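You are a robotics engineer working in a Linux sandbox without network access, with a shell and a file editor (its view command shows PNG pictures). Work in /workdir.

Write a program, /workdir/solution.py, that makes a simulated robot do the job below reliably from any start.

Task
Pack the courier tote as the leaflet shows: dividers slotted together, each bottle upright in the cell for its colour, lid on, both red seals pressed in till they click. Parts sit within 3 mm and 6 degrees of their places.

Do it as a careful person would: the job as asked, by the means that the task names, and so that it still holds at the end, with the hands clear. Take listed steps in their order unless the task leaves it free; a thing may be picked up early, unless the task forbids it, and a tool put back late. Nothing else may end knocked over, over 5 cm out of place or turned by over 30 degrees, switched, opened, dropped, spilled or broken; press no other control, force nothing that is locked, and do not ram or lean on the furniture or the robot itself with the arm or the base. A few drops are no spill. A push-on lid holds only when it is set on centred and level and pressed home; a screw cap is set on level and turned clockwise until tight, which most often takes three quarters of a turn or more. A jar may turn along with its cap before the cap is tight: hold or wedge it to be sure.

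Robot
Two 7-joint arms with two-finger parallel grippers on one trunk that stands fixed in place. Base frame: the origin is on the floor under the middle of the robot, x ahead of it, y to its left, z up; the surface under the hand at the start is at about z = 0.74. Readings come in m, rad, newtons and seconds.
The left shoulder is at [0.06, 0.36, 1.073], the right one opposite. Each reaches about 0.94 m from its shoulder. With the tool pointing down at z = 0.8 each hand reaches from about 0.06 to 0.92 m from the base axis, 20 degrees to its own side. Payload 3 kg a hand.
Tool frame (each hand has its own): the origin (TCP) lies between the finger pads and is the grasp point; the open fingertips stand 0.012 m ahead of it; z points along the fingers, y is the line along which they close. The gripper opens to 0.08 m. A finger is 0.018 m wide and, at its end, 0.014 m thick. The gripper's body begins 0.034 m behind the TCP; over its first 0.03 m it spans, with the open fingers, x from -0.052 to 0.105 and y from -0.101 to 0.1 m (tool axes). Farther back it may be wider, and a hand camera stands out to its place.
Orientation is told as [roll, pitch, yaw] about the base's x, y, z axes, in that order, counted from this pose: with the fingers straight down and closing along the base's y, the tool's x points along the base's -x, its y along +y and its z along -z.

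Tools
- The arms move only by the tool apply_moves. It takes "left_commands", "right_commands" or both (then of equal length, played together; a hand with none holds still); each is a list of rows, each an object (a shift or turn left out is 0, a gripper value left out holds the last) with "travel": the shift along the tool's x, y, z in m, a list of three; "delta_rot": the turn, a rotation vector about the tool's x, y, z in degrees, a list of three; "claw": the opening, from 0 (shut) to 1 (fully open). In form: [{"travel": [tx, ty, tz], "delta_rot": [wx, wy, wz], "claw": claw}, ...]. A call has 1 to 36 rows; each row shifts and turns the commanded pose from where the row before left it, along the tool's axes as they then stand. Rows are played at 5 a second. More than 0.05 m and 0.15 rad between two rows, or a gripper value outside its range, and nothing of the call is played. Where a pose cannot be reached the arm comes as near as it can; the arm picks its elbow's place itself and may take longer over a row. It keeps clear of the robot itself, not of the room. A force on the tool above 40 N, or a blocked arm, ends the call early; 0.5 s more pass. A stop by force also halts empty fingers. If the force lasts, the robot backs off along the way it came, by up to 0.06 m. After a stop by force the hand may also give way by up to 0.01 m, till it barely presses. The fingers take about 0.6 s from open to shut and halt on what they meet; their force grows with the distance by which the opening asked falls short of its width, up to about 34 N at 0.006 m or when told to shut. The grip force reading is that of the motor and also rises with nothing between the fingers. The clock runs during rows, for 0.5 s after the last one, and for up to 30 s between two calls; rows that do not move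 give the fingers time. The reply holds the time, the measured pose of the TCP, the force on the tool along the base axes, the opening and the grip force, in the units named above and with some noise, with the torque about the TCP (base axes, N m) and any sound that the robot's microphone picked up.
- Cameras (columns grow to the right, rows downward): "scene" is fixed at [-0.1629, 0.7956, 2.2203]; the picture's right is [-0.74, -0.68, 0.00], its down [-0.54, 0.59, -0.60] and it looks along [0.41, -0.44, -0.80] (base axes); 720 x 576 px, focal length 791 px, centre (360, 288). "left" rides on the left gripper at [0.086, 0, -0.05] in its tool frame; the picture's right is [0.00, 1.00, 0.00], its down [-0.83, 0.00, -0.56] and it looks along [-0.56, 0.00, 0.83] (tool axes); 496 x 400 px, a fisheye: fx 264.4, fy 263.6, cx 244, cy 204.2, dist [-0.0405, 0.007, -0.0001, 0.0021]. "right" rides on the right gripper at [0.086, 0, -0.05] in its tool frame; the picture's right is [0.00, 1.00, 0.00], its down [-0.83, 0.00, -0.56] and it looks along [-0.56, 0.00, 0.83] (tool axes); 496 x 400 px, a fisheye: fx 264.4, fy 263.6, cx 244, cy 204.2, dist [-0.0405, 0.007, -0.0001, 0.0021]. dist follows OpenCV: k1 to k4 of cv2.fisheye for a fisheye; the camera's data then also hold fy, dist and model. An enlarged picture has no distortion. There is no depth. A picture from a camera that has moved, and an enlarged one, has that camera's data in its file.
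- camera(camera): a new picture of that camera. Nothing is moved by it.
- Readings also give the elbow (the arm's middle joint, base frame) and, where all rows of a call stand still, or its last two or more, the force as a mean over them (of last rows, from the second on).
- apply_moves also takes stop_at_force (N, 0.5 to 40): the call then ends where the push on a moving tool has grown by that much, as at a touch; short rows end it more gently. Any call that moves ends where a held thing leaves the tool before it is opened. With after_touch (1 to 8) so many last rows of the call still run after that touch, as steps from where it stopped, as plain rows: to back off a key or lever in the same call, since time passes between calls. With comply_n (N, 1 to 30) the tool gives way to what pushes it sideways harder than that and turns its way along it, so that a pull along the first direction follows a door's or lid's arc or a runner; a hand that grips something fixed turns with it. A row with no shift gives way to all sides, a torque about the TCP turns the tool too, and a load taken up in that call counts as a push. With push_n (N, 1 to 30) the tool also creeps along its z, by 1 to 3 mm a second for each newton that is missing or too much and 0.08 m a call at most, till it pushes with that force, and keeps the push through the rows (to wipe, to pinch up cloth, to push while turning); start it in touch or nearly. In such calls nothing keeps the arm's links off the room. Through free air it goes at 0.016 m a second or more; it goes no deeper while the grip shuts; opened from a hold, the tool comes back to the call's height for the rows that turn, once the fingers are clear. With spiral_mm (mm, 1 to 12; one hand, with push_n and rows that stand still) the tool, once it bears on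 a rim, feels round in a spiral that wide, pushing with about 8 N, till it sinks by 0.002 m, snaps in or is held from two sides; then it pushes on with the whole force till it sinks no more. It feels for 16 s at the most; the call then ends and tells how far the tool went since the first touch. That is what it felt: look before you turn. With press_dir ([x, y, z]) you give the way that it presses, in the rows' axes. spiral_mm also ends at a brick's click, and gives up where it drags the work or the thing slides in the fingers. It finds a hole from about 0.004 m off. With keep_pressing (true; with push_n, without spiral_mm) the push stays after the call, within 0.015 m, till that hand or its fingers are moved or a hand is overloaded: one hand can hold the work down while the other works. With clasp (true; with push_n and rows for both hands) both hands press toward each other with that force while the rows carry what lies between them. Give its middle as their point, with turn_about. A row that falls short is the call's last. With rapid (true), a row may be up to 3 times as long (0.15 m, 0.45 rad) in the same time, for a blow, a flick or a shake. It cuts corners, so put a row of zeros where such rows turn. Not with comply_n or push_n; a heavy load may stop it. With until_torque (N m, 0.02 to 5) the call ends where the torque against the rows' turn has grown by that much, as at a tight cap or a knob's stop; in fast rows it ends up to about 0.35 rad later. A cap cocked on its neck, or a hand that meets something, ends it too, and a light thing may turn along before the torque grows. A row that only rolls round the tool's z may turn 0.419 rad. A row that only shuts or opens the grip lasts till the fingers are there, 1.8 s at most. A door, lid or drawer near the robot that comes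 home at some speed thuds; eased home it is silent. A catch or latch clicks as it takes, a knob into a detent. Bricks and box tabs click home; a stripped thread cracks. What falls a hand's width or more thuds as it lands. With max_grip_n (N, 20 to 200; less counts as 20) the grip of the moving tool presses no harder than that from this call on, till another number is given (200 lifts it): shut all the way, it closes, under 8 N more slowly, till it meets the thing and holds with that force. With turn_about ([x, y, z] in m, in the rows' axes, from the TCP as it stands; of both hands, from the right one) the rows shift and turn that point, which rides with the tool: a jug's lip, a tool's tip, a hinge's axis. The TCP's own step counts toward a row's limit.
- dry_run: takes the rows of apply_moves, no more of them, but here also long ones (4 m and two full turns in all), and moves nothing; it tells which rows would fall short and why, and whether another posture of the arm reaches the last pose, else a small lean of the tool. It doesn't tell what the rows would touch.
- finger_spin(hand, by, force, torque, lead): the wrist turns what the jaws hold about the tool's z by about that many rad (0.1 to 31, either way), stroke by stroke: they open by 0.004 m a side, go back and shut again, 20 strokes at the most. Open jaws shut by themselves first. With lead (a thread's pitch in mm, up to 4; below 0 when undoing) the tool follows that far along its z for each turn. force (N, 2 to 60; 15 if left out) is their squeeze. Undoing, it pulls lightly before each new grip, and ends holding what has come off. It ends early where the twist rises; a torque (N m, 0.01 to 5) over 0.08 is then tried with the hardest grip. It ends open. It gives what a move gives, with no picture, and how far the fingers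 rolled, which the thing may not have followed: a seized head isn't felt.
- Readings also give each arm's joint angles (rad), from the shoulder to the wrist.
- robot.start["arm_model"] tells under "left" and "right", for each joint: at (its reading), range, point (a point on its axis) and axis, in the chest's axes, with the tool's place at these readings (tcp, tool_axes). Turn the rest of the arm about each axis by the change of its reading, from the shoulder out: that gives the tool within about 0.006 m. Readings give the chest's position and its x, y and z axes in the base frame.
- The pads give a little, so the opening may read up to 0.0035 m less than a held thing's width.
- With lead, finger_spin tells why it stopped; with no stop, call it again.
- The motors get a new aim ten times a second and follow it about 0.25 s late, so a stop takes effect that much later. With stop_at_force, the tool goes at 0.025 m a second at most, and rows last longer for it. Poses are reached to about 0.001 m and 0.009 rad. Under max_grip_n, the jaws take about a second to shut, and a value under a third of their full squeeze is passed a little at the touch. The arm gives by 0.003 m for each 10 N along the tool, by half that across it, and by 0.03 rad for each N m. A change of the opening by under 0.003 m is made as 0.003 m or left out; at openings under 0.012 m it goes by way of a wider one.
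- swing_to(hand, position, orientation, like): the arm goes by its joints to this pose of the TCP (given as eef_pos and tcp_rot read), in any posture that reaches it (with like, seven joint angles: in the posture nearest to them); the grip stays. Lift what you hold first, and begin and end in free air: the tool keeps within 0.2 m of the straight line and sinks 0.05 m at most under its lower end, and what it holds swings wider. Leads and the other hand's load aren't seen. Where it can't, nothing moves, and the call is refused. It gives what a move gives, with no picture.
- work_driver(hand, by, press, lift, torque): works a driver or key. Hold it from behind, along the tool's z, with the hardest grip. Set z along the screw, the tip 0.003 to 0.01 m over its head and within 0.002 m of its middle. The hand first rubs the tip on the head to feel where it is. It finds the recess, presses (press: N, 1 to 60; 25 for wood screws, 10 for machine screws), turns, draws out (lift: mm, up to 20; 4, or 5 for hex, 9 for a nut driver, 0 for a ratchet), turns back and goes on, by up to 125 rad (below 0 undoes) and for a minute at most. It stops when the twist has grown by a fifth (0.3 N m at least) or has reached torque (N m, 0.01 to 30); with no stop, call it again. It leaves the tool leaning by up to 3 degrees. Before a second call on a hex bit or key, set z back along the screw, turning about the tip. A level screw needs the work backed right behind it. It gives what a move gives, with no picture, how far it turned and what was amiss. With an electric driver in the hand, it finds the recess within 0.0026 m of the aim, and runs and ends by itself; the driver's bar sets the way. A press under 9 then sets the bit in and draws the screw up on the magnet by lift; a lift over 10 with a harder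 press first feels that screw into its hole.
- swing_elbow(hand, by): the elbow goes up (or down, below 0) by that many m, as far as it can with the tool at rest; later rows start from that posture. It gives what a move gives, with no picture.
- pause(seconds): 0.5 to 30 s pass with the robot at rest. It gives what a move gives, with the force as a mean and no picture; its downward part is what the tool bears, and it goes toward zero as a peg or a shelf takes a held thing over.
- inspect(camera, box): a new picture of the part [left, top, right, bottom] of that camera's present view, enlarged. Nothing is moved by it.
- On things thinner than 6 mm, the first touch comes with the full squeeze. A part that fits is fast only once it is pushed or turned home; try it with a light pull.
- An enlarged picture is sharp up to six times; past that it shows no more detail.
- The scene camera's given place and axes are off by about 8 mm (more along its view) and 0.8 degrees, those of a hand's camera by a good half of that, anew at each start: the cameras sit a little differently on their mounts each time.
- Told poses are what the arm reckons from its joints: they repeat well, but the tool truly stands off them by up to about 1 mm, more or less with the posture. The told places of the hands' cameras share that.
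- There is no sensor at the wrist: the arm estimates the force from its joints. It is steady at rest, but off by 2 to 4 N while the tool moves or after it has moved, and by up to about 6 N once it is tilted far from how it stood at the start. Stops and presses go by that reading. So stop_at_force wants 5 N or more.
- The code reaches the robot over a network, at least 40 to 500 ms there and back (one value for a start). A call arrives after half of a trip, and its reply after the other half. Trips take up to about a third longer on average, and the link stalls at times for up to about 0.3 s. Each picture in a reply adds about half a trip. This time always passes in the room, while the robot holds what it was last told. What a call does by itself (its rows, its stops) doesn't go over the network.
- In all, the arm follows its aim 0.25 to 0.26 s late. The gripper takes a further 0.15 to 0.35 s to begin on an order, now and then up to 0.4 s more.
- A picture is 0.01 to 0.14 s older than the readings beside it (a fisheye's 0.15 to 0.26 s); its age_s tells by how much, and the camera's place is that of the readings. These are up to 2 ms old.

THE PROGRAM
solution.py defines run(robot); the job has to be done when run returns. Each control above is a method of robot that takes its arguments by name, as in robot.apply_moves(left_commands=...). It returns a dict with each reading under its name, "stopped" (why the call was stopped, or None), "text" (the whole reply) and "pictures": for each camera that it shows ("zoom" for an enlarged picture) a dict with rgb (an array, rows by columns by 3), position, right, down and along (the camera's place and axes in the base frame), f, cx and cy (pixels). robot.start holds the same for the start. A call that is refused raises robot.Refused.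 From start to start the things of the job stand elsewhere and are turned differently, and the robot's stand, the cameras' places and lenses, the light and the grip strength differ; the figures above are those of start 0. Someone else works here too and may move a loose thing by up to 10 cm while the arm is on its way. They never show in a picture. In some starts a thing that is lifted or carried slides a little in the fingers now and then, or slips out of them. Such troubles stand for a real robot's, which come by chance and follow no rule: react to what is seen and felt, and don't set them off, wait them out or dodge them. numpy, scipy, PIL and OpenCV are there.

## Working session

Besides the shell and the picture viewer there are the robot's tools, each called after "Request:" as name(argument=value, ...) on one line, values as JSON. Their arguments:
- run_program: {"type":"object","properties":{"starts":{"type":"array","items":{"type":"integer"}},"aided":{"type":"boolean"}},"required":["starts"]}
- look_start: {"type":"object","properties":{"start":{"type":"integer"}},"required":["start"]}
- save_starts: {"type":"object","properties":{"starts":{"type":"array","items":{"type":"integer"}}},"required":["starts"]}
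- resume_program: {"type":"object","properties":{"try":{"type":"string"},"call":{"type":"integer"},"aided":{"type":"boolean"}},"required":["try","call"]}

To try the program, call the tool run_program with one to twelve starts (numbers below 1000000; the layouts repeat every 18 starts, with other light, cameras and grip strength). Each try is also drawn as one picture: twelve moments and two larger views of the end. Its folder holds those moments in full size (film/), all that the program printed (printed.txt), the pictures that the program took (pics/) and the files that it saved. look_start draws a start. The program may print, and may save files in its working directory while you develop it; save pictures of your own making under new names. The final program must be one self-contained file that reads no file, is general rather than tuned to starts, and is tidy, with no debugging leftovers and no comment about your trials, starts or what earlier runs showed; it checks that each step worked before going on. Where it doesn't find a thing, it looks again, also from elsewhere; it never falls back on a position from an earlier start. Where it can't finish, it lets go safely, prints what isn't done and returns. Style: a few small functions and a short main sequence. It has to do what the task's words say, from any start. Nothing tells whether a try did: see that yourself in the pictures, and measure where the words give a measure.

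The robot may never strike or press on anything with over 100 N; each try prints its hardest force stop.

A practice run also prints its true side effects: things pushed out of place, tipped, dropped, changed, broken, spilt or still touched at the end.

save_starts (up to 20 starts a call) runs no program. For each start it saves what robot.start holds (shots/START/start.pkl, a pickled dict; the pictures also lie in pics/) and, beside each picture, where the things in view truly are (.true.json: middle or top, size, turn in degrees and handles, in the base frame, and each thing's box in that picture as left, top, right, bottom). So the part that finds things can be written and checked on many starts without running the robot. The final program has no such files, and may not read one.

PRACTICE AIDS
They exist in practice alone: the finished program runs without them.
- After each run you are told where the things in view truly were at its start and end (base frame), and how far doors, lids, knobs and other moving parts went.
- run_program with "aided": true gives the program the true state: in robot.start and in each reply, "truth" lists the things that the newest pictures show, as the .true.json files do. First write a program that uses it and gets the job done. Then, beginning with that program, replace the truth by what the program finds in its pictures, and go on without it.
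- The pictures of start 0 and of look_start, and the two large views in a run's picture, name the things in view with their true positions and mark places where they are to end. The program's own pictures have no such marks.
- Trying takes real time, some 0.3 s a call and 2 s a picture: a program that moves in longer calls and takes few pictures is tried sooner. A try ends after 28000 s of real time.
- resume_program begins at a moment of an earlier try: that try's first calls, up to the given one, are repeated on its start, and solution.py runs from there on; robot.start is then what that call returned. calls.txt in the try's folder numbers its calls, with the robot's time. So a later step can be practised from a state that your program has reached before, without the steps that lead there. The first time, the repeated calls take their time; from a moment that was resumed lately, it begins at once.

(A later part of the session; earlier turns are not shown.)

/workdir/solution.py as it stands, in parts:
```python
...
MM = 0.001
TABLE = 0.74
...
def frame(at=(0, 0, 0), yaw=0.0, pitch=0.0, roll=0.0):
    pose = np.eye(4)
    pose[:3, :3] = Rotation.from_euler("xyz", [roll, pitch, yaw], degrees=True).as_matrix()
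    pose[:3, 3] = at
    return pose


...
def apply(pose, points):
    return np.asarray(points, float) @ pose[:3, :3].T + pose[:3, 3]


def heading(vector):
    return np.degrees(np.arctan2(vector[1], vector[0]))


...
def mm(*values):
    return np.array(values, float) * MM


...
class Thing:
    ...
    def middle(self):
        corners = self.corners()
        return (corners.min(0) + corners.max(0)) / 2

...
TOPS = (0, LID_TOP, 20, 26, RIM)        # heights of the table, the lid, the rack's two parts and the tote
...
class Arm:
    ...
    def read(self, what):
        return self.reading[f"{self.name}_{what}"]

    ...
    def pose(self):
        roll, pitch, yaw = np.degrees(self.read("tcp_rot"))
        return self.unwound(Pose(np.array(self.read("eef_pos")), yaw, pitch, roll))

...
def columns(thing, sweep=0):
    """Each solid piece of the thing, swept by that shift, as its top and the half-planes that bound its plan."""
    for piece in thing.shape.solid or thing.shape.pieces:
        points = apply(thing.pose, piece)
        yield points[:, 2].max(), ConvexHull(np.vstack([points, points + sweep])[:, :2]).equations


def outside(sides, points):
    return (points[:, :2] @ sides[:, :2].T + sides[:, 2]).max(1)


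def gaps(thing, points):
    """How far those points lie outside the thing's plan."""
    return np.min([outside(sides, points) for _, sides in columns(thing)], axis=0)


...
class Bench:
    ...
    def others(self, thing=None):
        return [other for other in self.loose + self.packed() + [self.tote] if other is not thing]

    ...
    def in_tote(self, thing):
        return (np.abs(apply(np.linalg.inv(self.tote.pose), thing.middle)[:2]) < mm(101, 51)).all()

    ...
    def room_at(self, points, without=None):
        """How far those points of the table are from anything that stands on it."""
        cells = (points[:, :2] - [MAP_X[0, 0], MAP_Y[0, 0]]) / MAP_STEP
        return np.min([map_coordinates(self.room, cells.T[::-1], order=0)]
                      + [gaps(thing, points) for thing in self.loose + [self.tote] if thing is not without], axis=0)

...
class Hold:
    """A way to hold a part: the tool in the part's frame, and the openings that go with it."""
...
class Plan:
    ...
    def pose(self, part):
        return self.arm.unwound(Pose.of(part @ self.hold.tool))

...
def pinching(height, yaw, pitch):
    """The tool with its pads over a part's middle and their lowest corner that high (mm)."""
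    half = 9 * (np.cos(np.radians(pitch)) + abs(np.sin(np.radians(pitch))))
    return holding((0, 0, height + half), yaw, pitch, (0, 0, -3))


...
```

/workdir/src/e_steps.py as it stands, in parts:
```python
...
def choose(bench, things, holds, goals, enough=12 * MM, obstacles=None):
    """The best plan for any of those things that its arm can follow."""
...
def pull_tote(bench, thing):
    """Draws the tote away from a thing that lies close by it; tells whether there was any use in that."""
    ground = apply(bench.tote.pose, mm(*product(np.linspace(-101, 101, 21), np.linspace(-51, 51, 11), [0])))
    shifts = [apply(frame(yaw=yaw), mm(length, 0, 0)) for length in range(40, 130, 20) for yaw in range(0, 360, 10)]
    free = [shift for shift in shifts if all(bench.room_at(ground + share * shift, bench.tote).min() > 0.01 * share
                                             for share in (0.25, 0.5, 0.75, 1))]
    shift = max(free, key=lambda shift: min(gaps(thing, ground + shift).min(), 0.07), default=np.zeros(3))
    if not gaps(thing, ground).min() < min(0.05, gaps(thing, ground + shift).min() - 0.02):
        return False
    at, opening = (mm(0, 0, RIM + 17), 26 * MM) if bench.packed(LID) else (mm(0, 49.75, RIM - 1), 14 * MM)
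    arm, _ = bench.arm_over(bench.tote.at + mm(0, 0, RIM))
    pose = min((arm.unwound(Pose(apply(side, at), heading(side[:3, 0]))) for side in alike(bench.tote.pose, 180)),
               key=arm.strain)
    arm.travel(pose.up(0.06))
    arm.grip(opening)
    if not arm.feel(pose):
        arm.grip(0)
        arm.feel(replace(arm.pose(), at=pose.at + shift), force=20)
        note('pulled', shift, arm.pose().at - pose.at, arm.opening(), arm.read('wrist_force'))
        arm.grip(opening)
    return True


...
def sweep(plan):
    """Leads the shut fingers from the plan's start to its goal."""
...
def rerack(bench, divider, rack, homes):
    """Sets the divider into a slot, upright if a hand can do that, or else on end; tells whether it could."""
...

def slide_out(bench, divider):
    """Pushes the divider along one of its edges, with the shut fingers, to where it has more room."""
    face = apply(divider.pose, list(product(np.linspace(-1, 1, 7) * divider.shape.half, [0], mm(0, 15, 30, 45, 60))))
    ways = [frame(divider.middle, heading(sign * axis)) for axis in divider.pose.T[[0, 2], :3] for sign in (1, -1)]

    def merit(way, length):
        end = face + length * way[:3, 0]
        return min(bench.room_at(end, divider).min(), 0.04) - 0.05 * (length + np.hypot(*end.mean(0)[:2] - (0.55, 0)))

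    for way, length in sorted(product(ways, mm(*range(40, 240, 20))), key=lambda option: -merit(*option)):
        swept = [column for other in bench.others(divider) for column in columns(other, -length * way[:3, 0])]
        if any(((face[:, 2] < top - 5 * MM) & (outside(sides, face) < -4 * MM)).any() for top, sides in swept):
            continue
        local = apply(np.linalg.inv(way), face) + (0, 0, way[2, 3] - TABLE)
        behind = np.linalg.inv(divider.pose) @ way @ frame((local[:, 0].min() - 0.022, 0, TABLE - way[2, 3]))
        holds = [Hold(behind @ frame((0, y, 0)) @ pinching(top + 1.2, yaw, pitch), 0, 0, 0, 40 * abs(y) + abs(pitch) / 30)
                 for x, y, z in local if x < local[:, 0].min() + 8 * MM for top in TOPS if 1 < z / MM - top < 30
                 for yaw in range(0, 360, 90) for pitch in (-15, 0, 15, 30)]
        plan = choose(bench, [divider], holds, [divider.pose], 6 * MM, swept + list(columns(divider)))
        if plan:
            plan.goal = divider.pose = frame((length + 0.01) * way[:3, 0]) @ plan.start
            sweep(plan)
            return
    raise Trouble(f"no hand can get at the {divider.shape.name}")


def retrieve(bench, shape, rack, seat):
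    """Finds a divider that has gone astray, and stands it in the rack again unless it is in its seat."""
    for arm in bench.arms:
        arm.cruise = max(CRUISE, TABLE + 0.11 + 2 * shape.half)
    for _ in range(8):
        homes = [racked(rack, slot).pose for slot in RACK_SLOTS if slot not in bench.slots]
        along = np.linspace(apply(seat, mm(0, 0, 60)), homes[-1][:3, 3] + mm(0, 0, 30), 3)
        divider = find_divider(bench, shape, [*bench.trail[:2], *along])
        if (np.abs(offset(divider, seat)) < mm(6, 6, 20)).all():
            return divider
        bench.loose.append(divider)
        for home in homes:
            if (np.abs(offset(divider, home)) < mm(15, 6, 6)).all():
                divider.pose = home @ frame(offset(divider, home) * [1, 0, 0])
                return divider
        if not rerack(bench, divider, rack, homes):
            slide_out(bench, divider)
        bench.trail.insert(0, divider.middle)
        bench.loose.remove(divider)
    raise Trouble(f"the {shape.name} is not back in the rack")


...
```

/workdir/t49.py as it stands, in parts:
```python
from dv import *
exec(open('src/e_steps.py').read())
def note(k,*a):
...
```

View /workdir/v/a.png

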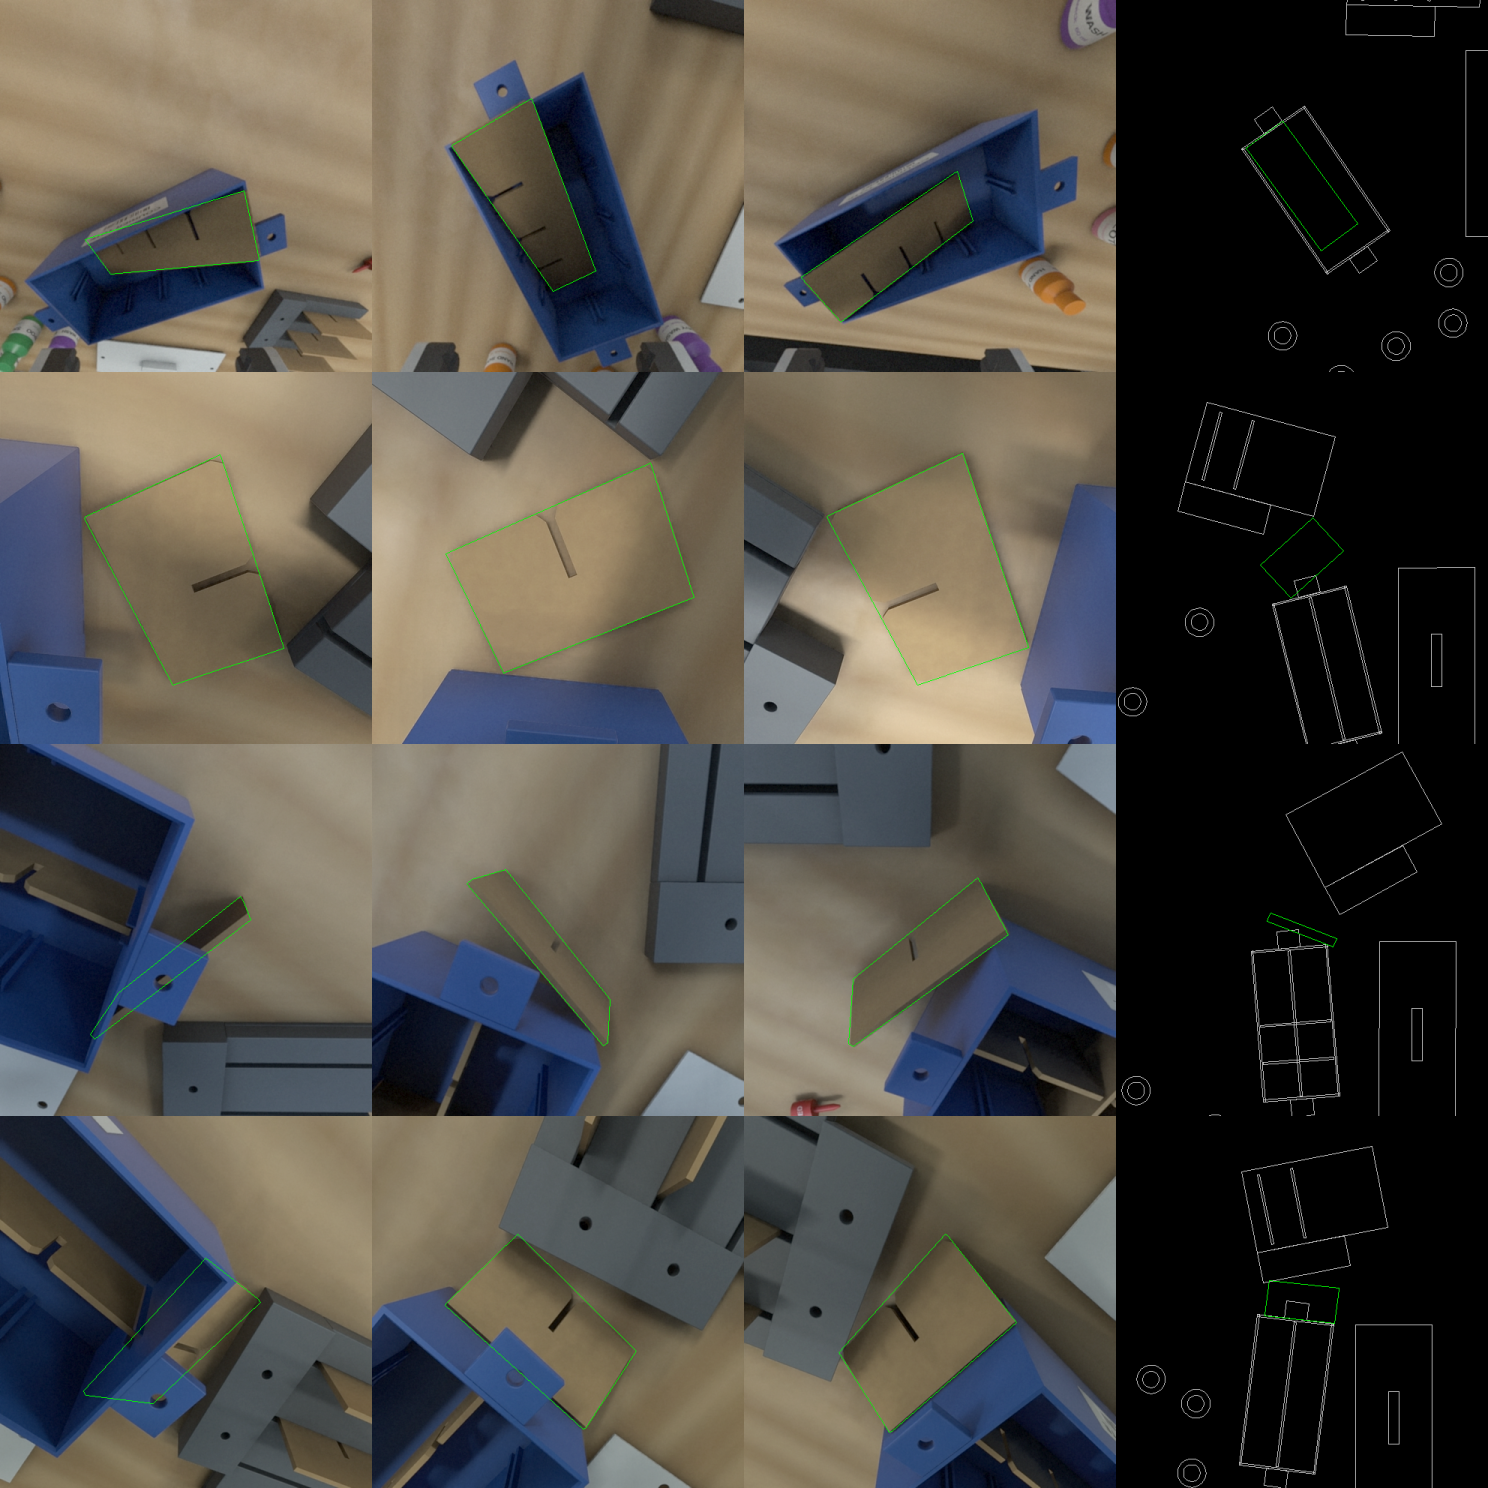

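```bash
cd /workdir && python3 - <<'E'
def sub(f, a, b):
    s=open(f).read(); assert s.count(a)==1,(f,a,s.count(a)); open(f,'w').write(s.replace(a,b))
E='src/e_steps.py'
sub(E,"    if not gaps(thing, ground).min() < min(0.05, gaps(thing, ground + shift).min() - 0.02):","    if bench.in_tote(thing) or gaps(thing, ground).min() > min(0.05, gaps(thing, ground + shift).min() - 0.02):")
s=open(E).read()
old=s[s.index('def slide_out('):s.index('def retrieve(')]
new='''def pushing_holds(divider, face, way):
    """The shut fingers behind the divider's hindmost points, each time just over one of the known tops."""
    local = apply(np.linalg.inv(way), face)
    back = local[:, 0].min()
    return [Hold(np.linalg.inv(divider.pose) @ way @ frame((back - 0.022, y, 0)) @ pinching(top + 1.2, yaw, pitch),
                 0, 0, 0, 40 * abs(y) + abs(pitch) / 30)
            for x, y, z in local if x < back + 8 * MM for top in TOPS if 1 < z / MM - top < 30
            for yaw in range(0, 360, 90) for pitch in (-15, 0, 15, 30)]


def slide_out(bench, divider):
    """Pushes the divider along one of its edges to where it has more room; tells whether it could."""
    face = apply(divider.pose, list(product(np.linspace(-1, 1, 7) * divider.shape.half, [0], mm(0, 15, 30, 45, 60))))
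    ways = [frame([*divider.middle[:2], TABLE], heading(sign * divider.pose[:3, axis]))
            for axis in (0, 2) for sign in (1, -1)]

    def merit(way, length):
        end = face + length * way[:3, 0]
        return min(bench.room_at(end, divider).min(), 0.04) - 0.05 * (length + np.hypot(*end.mean(0)[:2] - (0.55, 0)))

    for way, length in sorted(product(ways, mm(*range(40, 240, 20))), key=lambda option: -merit(*option)):
        swept = [column for other in bench.others(divider) for column in columns(other, -length * way[:3, 0])]
        if any(((face[:, 2] < top - 5 * MM) & (outside(sides, face) < -4 * MM)).any() for top, sides in swept):
            continue
        plan = choose(bench, [divider], pushing_holds(divider, face, way), [divider.pose], 6 * MM,
                      swept + list(columns(divider)))
        if plan:
            plan.goal = divider.pose = frame((length + 0.01) * way[:3, 0]) @ plan.start
            sweep(plan)
            return True
    return False


'''
open(E,'w').write(s.replace(old,new))
sub(E,'''        if not rerack(bench, divider, rack, homes):
            slide_out(bench, divider)
        bench.trail''','''        if not (rerack(bench, divider, rack, homes) or slide_out(bench, divider)):
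            pull_tote(bench, divider)
            break
        bench.trail''')
sub(E,'is not back in the rack','is not yet back in the rack')
E
python3 mkfinal.py; python3 t49.py 1 2 5 9; sh mk.sh; cat x_drop2.py >> solution.py; python3 -m py_compile solution.py
```

```text
unused ['_', '__init__', 'run']
undefined []
long fit 32
1722 lines; long: []
1 short divider tilt 99 [0.74, 0.777] lean -0.963 []
   plan left 4.16 [698.0, 291.0, 779.0, -33.0, 0.0, 0.0] [698.0, 291.0, 779.0, -33.0, 0.0, 0.0]
   push [-49. -75.   0.]
    1 s
2 short divider tilt 50 [0.758, 0.799] lean -0.763 []
   plan left 3.66 [603.0, 428.0, 779.0, -91.0, 0.0, 0.0] [603.0, 428.0, 779.0, -91.0, 0.0, 0.0]
   push [  -4. -190.    0.]
    1 s
5 short divider tilt 120 [0.74, 0.772] lean 0.880 []
   plan right 4.21 [472.0, 254.0, 773.0, 165.0, 0.0, 0.0] [472.0, 254.0, 773.0, 165.0, 0.0, 0.0]
   push [-68.  18.   0.]
    4 s
9 short divider tilt 90 [0.74, 0.743] lean 1.000 []
   plan left 2.40 [634.0, 296.0, 755.0, -94.0, -15.0, 0.0] [634.0, 296.0, 755.0, -94.0, -15.0, 0.0]
   push [-170.   12.    0.]
    1 s
```

Request:
run_program(starts=[0,1,2,3,4,5,6,7,8,9,13,16], aided=true)

```text
start 0: the simulator could not run this start; take another

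start 1: the program ran to its end; ended at 2744 s after 1147 calls; force stops 0; side effects: none; picture: runs/033_start1/film.png
truly, at the start (base frame, m): courier tote middle [0.608, -0.04, 0.789], turned 103.0 degrees; long divider middle [0.583, 0.222, 0.775], turned -105.0 degrees; short divider middle [0.455, 0.256, 0.775], turned -105.0 degrees; short divider middle [0.498, 0.245, 0.775], turned -105.0 degrees; short divider middle [0.54, 0.233, 0.775], turned -105.0 degrees; green bottle middle [0.817, -0.341, 0.783], turned 121.0 degrees; green bottle middle [0.783, -0.243, 0.783], turned 61.0 degrees; orange bottle middle [0.518, -0.376, 0.783], turned -9.0 degrees; orange bottle middle [0.602, -0.232, 0.783], turned 149.0 degrees; purple bottle middle [0.417, -0.283, 0.783], turned 61.0 degrees; purple bottle middle [0.439, 0.022, 0.783], turned 94.0 degrees; pink bottle middle [0.697, -0.253, 0.783], turned -97.0 degrees; pink bottle middle [0.349, -0.083, 0.783], turned -97.0 degrees; tote lid middle [0.755, -0.03, 0.753], turned -90.0 degrees; red seal middle [0.714, 0.333, 0.748], turned 172.0 degrees; red seal middle [0.745, 0.159, 0.748], turned -84.0 degrees
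truly, at the end (base frame, m): courier tote middle [0.549, -0.093, 0.789], turned 103.0 degrees; long divider middle [0.548, -0.093, 0.774], turned 103.0 degrees; short divider middle [0.457, 0.255, 0.775], turned -105.0 degrees; short divider middle [0.499, 0.244, 0.775], turned -105.0 degrees; short divider middle [0.614, 0.215, 0.756], turned 75.0 degrees; green bottle middle [0.817, -0.341, 0.783], turned 121.0 degrees; green bottle middle [0.783, -0.243, 0.783], turned 61.0 degrees; orange bottle middle [0.518, -0.376, 0.783], turned -9.0 degrees; orange bottle middle [0.602, -0.232, 0.783], turned 149.0 degrees; purple bottle middle [0.417, -0.283, 0.783], turned 61.0 degrees; purple bottle middle [0.439, 0.022, 0.783], turned 94.0 degrees; pink bottle middle [0.697, -0.253, 0.783], turned -97.0 degrees; pink bottle middle [0.349, -0.083, 0.783], turned -97.0 degrees; tote lid middle [0.755, -0.03, 0.753], turned -90.0 degrees; red seal middle [0.714, 0.333, 0.748], turned 172.0 degrees; red seal middle [0.745, 0.159, 0.748], turned -84.0 degrees
Starting this step over: DROPPED.
Starting this step over: the long divider is not yet back in the rack.
solution.py:1068: UserWarning: Gimbal lock detected. Setting third angle to zero since it is not possible to uniquely determine all angles.
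  goal = start and best_pose(bench, arm, hold, goals, hands[1], obstacles, enough)
packed 66
Starting this step over: DROPPED.
Starting this step over: the short divider did not go in.
Starting this step over: the short divider did not go in.
Starting this step over: the short divider did not go in.
Not done: divider, divider, divider
sim 2744 s, cpu 831 s, 1147 calls, 347 views

start 2: the simulator could not run this start; take another

start 3: the program ran to its end; ended at 2206 s after 851 calls; force stops 0; side effects: none; picture: runs/033_start3/film.png
truly, at the start (base frame, m): courier tote middle [0.694, 0.049, 0.789], turned -85.0 degrees; long divider middle [0.843, 0.35, 0.775], turned -61.0 degrees; short divider middle [0.727, 0.287, 0.775], turned -61.0 degrees; short divider middle [0.766, 0.308, 0.775], turned -61.0 degrees; short divider middle [0.804, 0.329, 0.775], turned -61.0 degrees; green bottle middle [0.574, -0.317, 0.783], turned -1.0 degrees; green bottle middle [0.791, -0.333, 0.783], turned -24.0 degrees; orange bottle middle [0.722, -0.239, 0.783], turned 141.0 degrees; orange bottle middle [0.482, -0.041, 0.783], turned -158.0 degrees; purple bottle middle [0.721, -0.141, 0.783], turned 87.0 degrees; purple bottle middle [0.661, -0.309, 0.783], turned -51.0 degrees; pink bottle middle [0.564, -0.391, 0.783], turned 126.0 degrees; pink bottle middle [0.588, -0.092, 0.783], turned 61.0 degrees; tote lid middle [0.857, 0.034, 0.753], turned -90.0 degrees; red seal middle [0.553, 0.177, 0.748], turned 131.0 degrees; red seal middle [0.539, 0.087, 0.748], turned 75.0 degrees
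truly, at the end (base frame, m): courier tote middle [0.694, 0.048, 0.789], turned -85.0 degrees; long divider middle [0.695, 0.049, 0.774], turned -85.0 degrees; short divider middle [0.726, 0.287, 0.775], turned -61.0 degrees; short divider middle [0.764, 0.309, 0.775], turned -61.0 degrees; short divider middle [0.448, 0.276, 0.741], turned 5.0 degrees; green bottle middle [0.574, -0.317, 0.783], turned -1.0 degrees; green bottle middle [0.791, -0.333, 0.783], turned -24.0 degrees; orange bottle middle [0.722, -0.239, 0.783], turned 141.0 degrees; orange bottle middle [0.482, -0.041, 0.783], turned -158.0 degrees; purple bottle middle [0.721, -0.141, 0.783], turned 87.0 degrees; purple bottle middle [0.661, -0.309, 0.783], turned -51.0 degrees; pink bottle middle [0.564, -0.391, 0.783], turned 126.0 degrees; pink bottle middle [0.588, -0.092, 0.783], turned 61.0 degrees; tote lid middle [0.857, 0.034, 0.753], turned -90.0 degrees; red seal middle [0.553, 0.177, 0.748], turned 131.0 degrees; red seal middle [0.539, 0.087, 0.748], turned 75.0 degrees
packed 66
Starting this step over: DROPPED.
Starting this step over: the short divider is not yet back in the rack.
Starting this step over: the short divider is not yet back in the rack.
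Starting this step over: the short divider is not yet back in the rack.
Not done: divider, divider, divider
sim 2206 s, cpu 664 s, 851 calls, 264 views

start 4: the simulator could not run this start; take another

start 5: the simulator could not run this start; take another

start 6: the simulator could not run this start; take another

start 7: the program ran to its end; ended at 1496 s after 668 calls; force stops 0; side effects: none; picture: runs/033_start7/film.png
truly, at the start (base frame, m): courier tote middle [0.628, 0.002, 0.789], turned -86.0 degrees; long divider middle [0.675, 0.276, 0.775], turned -89.0 degrees; short divider middle [0.543, 0.273, 0.775], turned -89.0 degrees; short divider middle [0.587, 0.274, 0.775], turned -89.0 degrees; short divider middle [0.631, 0.275, 0.775], turned -89.0 degrees; green bottle middle [0.512, -0.15, 0.783], turned 91.0 degrees; green bottle middle [0.425, -0.113, 0.783], turned -95.0 degrees; orange bottle middle [0.678, -0.222, 0.783], turned -83.0 degrees; orange bottle middle [0.442, 0.018, 0.783], turned 90.0 degrees; purple bottle middle [0.603, -0.35, 0.783], turned 177.0 degrees; purple bottle middle [0.504, -0.433, 0.783], turned -103.0 degrees; pink bottle middle [0.453, -0.289, 0.783], turned -106.0 degrees; pink bottle middle [0.531, 0.018, 0.783], turned 3.0 degrees; tote lid middle [0.755, 0.02, 0.753], turned -90.0 degrees; red seal middle [0.757, 0.257, 0.748], turned 134.0 degrees; red seal middle [0.444, 0.158, 0.748], turned -140.0 degrees
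truly, at the end (base frame, m): courier tote middle [0.63, 0.001, 0.789], turned -86.0 degrees; long divider middle [0.63, 0.001, 0.774], turned -86.0 degrees; short divider middle [0.591, 0.282, 0.792], turned -2.0 degrees; short divider middle [0.63, 0.001, 0.774], turned 4.0 degrees; short divider middle [0.634, -0.048, 0.774], turned 4.0 degrees; green bottle middle [0.512, -0.15, 0.783], turned 91.0 degrees; green bottle middle [0.425, -0.113, 0.783], turned -95.0 degrees; orange bottle middle [0.678, -0.222, 0.783], turned -83.0 degrees; orange bottle middle [0.442, 0.018, 0.783], turned 90.0 degrees; purple bottle middle [0.603, -0.35, 0.783], turned 177.0 degrees; purple bottle middle [0.504, -0.433, 0.783], turned -103.0 degrees; pink bottle middle [0.453, -0.289, 0.783], turned -106.0 degrees; pink bottle middle [0.531, 0.018, 0.783], turned 3.0 degrees; tote lid middle [0.755, 0.02, 0.753], turned -90.0 degrees; red seal middle [0.757, 0.257, 0.748], turned 134.0 degrees; red seal middle [0.444, 0.158, 0.748], turned -140.0 degrees
Starting this step over: the views of the tote do not agree.
packed 66
packed 22
packed -22
Starting this step over: DROPPED.
solution.py:1068: UserWarning: Gimbal lock detected. Setting third angle to zero since it is not possible to uniquely determine all angles.
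  goal = start and best_pose(bench, arm, hold, goals, hands[1], obstacles, enough)
Starting this step over: the short divider did not go in.
Starting this step over: the short divider did not go in.
Starting this step over: row 2 steps farther than a row can; nothing moved.
Not done: divider
sim 1496 s, cpu 369 s, 667 calls, 212 views

start 8: the simulator could not run this start; take another

start 9: the program ran to its end; ended at 544 s after 261 calls; force stops 0; side effects: none; picture: runs/033_start9/film.png
truly, at the start (base frame, m): courier tote middle [0.618, 0.031, 0.789], turned -90.0 degrees; long divider middle [0.58, 0.343, 0.775], turned -53.0 degrees; short divider middle [0.475, 0.264, 0.775], turned -53.0 degrees; short divider middle [0.51, 0.291, 0.775], turned -53.0 degrees; short divider middle [0.545, 0.317, 0.775], turned -53.0 degrees; green bottle middle [0.784, -0.296, 0.783], turned 158.0 degrees; green bottle middle [0.625, -0.208, 0.783], turned 33.0 degrees; orange bottle middle [0.48, -0.023, 0.783], turned 0.0 degrees; orange bottle middle [0.561, -0.283, 0.783], turned 49.0 degrees; purple bottle middle [0.613, -0.358, 0.783], turned -37.0 degrees; purple bottle middle [0.656, -0.28, 0.783], turned -176.0 degrees; pink bottle middle [0.536, -0.156, 0.783], turned 167.0 degrees; pink bottle middle [0.709, -0.21, 0.783], turned 171.0 degrees; tote lid middle [0.757, 0.056, 0.753], turned -89.0 degrees; red seal middle [0.529, 0.109, 0.748], turned -143.0 degrees; red seal middle [0.781, 0.27, 0.748], turned 63.0 degrees
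truly, at the end (base frame, m): courier tote middle [0.618, -0.078, 0.789], turned -90.0 degrees; long divider middle [0.648, 0.218, 0.758], turned -59.0 degrees; short divider middle [0.475, 0.264, 0.775], turned -53.0 degrees; short divider middle [0.51, 0.29, 0.775], turned -53.0 degrees; short divider middle [0.545, 0.316, 0.775], turned -53.0 degrees; green bottle middle [0.784, -0.296, 0.783], turned 158.0 degrees; green bottle middle [0.625, -0.208, 0.783], turned 33.0 degrees; orange bottle middle [0.48, -0.023, 0.783], turned 0.0 degrees; orange bottle middle [0.561, -0.283, 0.783], turned 49.0 degrees; purple bottle middle [0.613, -0.358, 0.783], turned -37.0 degrees; purple bottle middle [0.656, -0.28, 0.783], turned -176.0 degrees; pink bottle middle [0.536, -0.156, 0.783], turned 167.0 degrees; pink bottle middle [0.709, -0.21, 0.783], turned 171.0 degrees; tote lid middle [0.764, 0.052, 0.753], turned -92.0 degrees; red seal middle [0.529, 0.109, 0.748], turned -143.0 degrees; red seal middle [0.781, 0.27, 0.748], turned 63.0 degrees
Starting this step over: DROPPED.
Starting this step over: the long divider is not yet back in the rack.
Starting this step over: the long divider is not yet back in the rack.
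Starting this step over: the long divider is not yet back in the rack.
Not done: divider, divider, divider, divider
sim 544 s, cpu 266 s, 261 calls, 104 views

start 13: the simulator could not run this start; take another

start 16: the simulator could not run this start; take another
```

```bash
cd /workdir; ls -la runs/033_start{0,2,4,1}; free -m; nproc; cat /sys/fs/cgroup/memory.max /sys/fs/cgroup/memory.events /sys/fs/cgroup/memory.peak 2>/dev/null; df -h /workdir /tmp
```

```text
runs/033_start0:
total 408
drwxr-xr-x   4 agent agent   4096 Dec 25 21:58 .
drwxr-xr-x 147 agent agent   4096 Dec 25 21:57 ..
drwxr-xr-x   2 agent agent  12288 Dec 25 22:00 .link
-rw-r--r--   1 agent agent 284864 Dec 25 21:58 bench129.pkl
drwxr-xr-x   2 agent agent   4096 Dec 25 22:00 pics
-rw-r--r--   1 agent agent     34 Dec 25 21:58 printed.txt
-rw-r--r--   1 agent agent  91787 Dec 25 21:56 solution.py
-rw-r--r--   1 agent agent   4164 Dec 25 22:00 trace.txt

runs/033_start1:
total 104996
drwxr-xr-x   4 agent agent      4096 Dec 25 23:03 .
drwxr-xr-x 147 agent agent      4096 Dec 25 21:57 ..
-rw-r--r--   1 agent agent    284864 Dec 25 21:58 bench111.pkl
-rw-r--r--   1 agent agent    284866 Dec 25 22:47 bench1539.pkl
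-rw-r--r--   1 agent agent    284866 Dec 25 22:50 bench1712.pkl
-rw-r--r--   1 agent agent    284866 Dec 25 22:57 bench2307.pkl
-rw-r--r--   1 agent agent    284866 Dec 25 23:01 bench2636.pkl
-rw-r--r--   1 agent agent    285052 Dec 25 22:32 bench421.pkl
-rw-r--r--   1 agent agent     24990 Jan  1  1970 calls.txt
drwxr-xr-x   2 agent agent      4096 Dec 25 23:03 film
-rw-r--r--   1 agent agent   1326432 Jan  1  1970 film.png
-rw-r--r--   1 agent agent 104246107 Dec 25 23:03 log.pkl
drwxr-xr-x   2 agent agent     24576 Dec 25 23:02 pics
-rw-r--r--   1 agent agent       627 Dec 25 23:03 printed.txt
-rw-r--r--   1 agent agent     91787 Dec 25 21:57 solution.py
-rw-r--r--   1 agent agent     42810 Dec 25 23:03 trace.txt

runs/033_start2:
total 408
drwxr-xr-x   4 agent agent   4096 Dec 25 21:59 .
drwxr-xr-x 147 agent agent   4096 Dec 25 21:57 ..
drwxr-xr-x   2 agent agent  12288 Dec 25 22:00 .link
-rw-r--r--   1 agent agent 284876 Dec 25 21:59 bench183.pkl
drwxr-xr-x   2 agent agent   4096 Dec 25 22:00 pics
-rw-r--r--   1 agent agent     44 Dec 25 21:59 printed.txt
-rw-r--r--   1 agent agent  91787 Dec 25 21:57 solution.py
-rw-r--r--   1 agent agent   4163 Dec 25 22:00 trace.txt

runs/033_start4:
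total 408
drwxr-xr-x   4 agent agent   4096 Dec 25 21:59 .
drwxr-xr-x 147 agent agent   4096 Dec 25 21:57 ..
drwxr-xr-x   2 agent agent  12288 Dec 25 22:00 .link
-rw-r--r--   1 agent agent 284872 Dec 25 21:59 bench216.pkl
drwxr-xr-x   2 agent agent   4096 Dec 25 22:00 pics
-rw-r--r--   1 agent agent     54 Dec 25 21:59 printed.txt
-rw-r--r--   1 agent agent  91787 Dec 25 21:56 solution.py
-rw-r--r--   1 agent agent   5515 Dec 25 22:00 trace.txt
               total        used        free      shared  buff/cache   available
Mem:            3984         378        3298          13         562        3606
Swap:              0           0           0
2
Filesystem      Size  Used Avail Use% Mounted on
/dev/vda        252G   13G   69G  16% /
/dev/vda        252G   13G   69G  16% /
```

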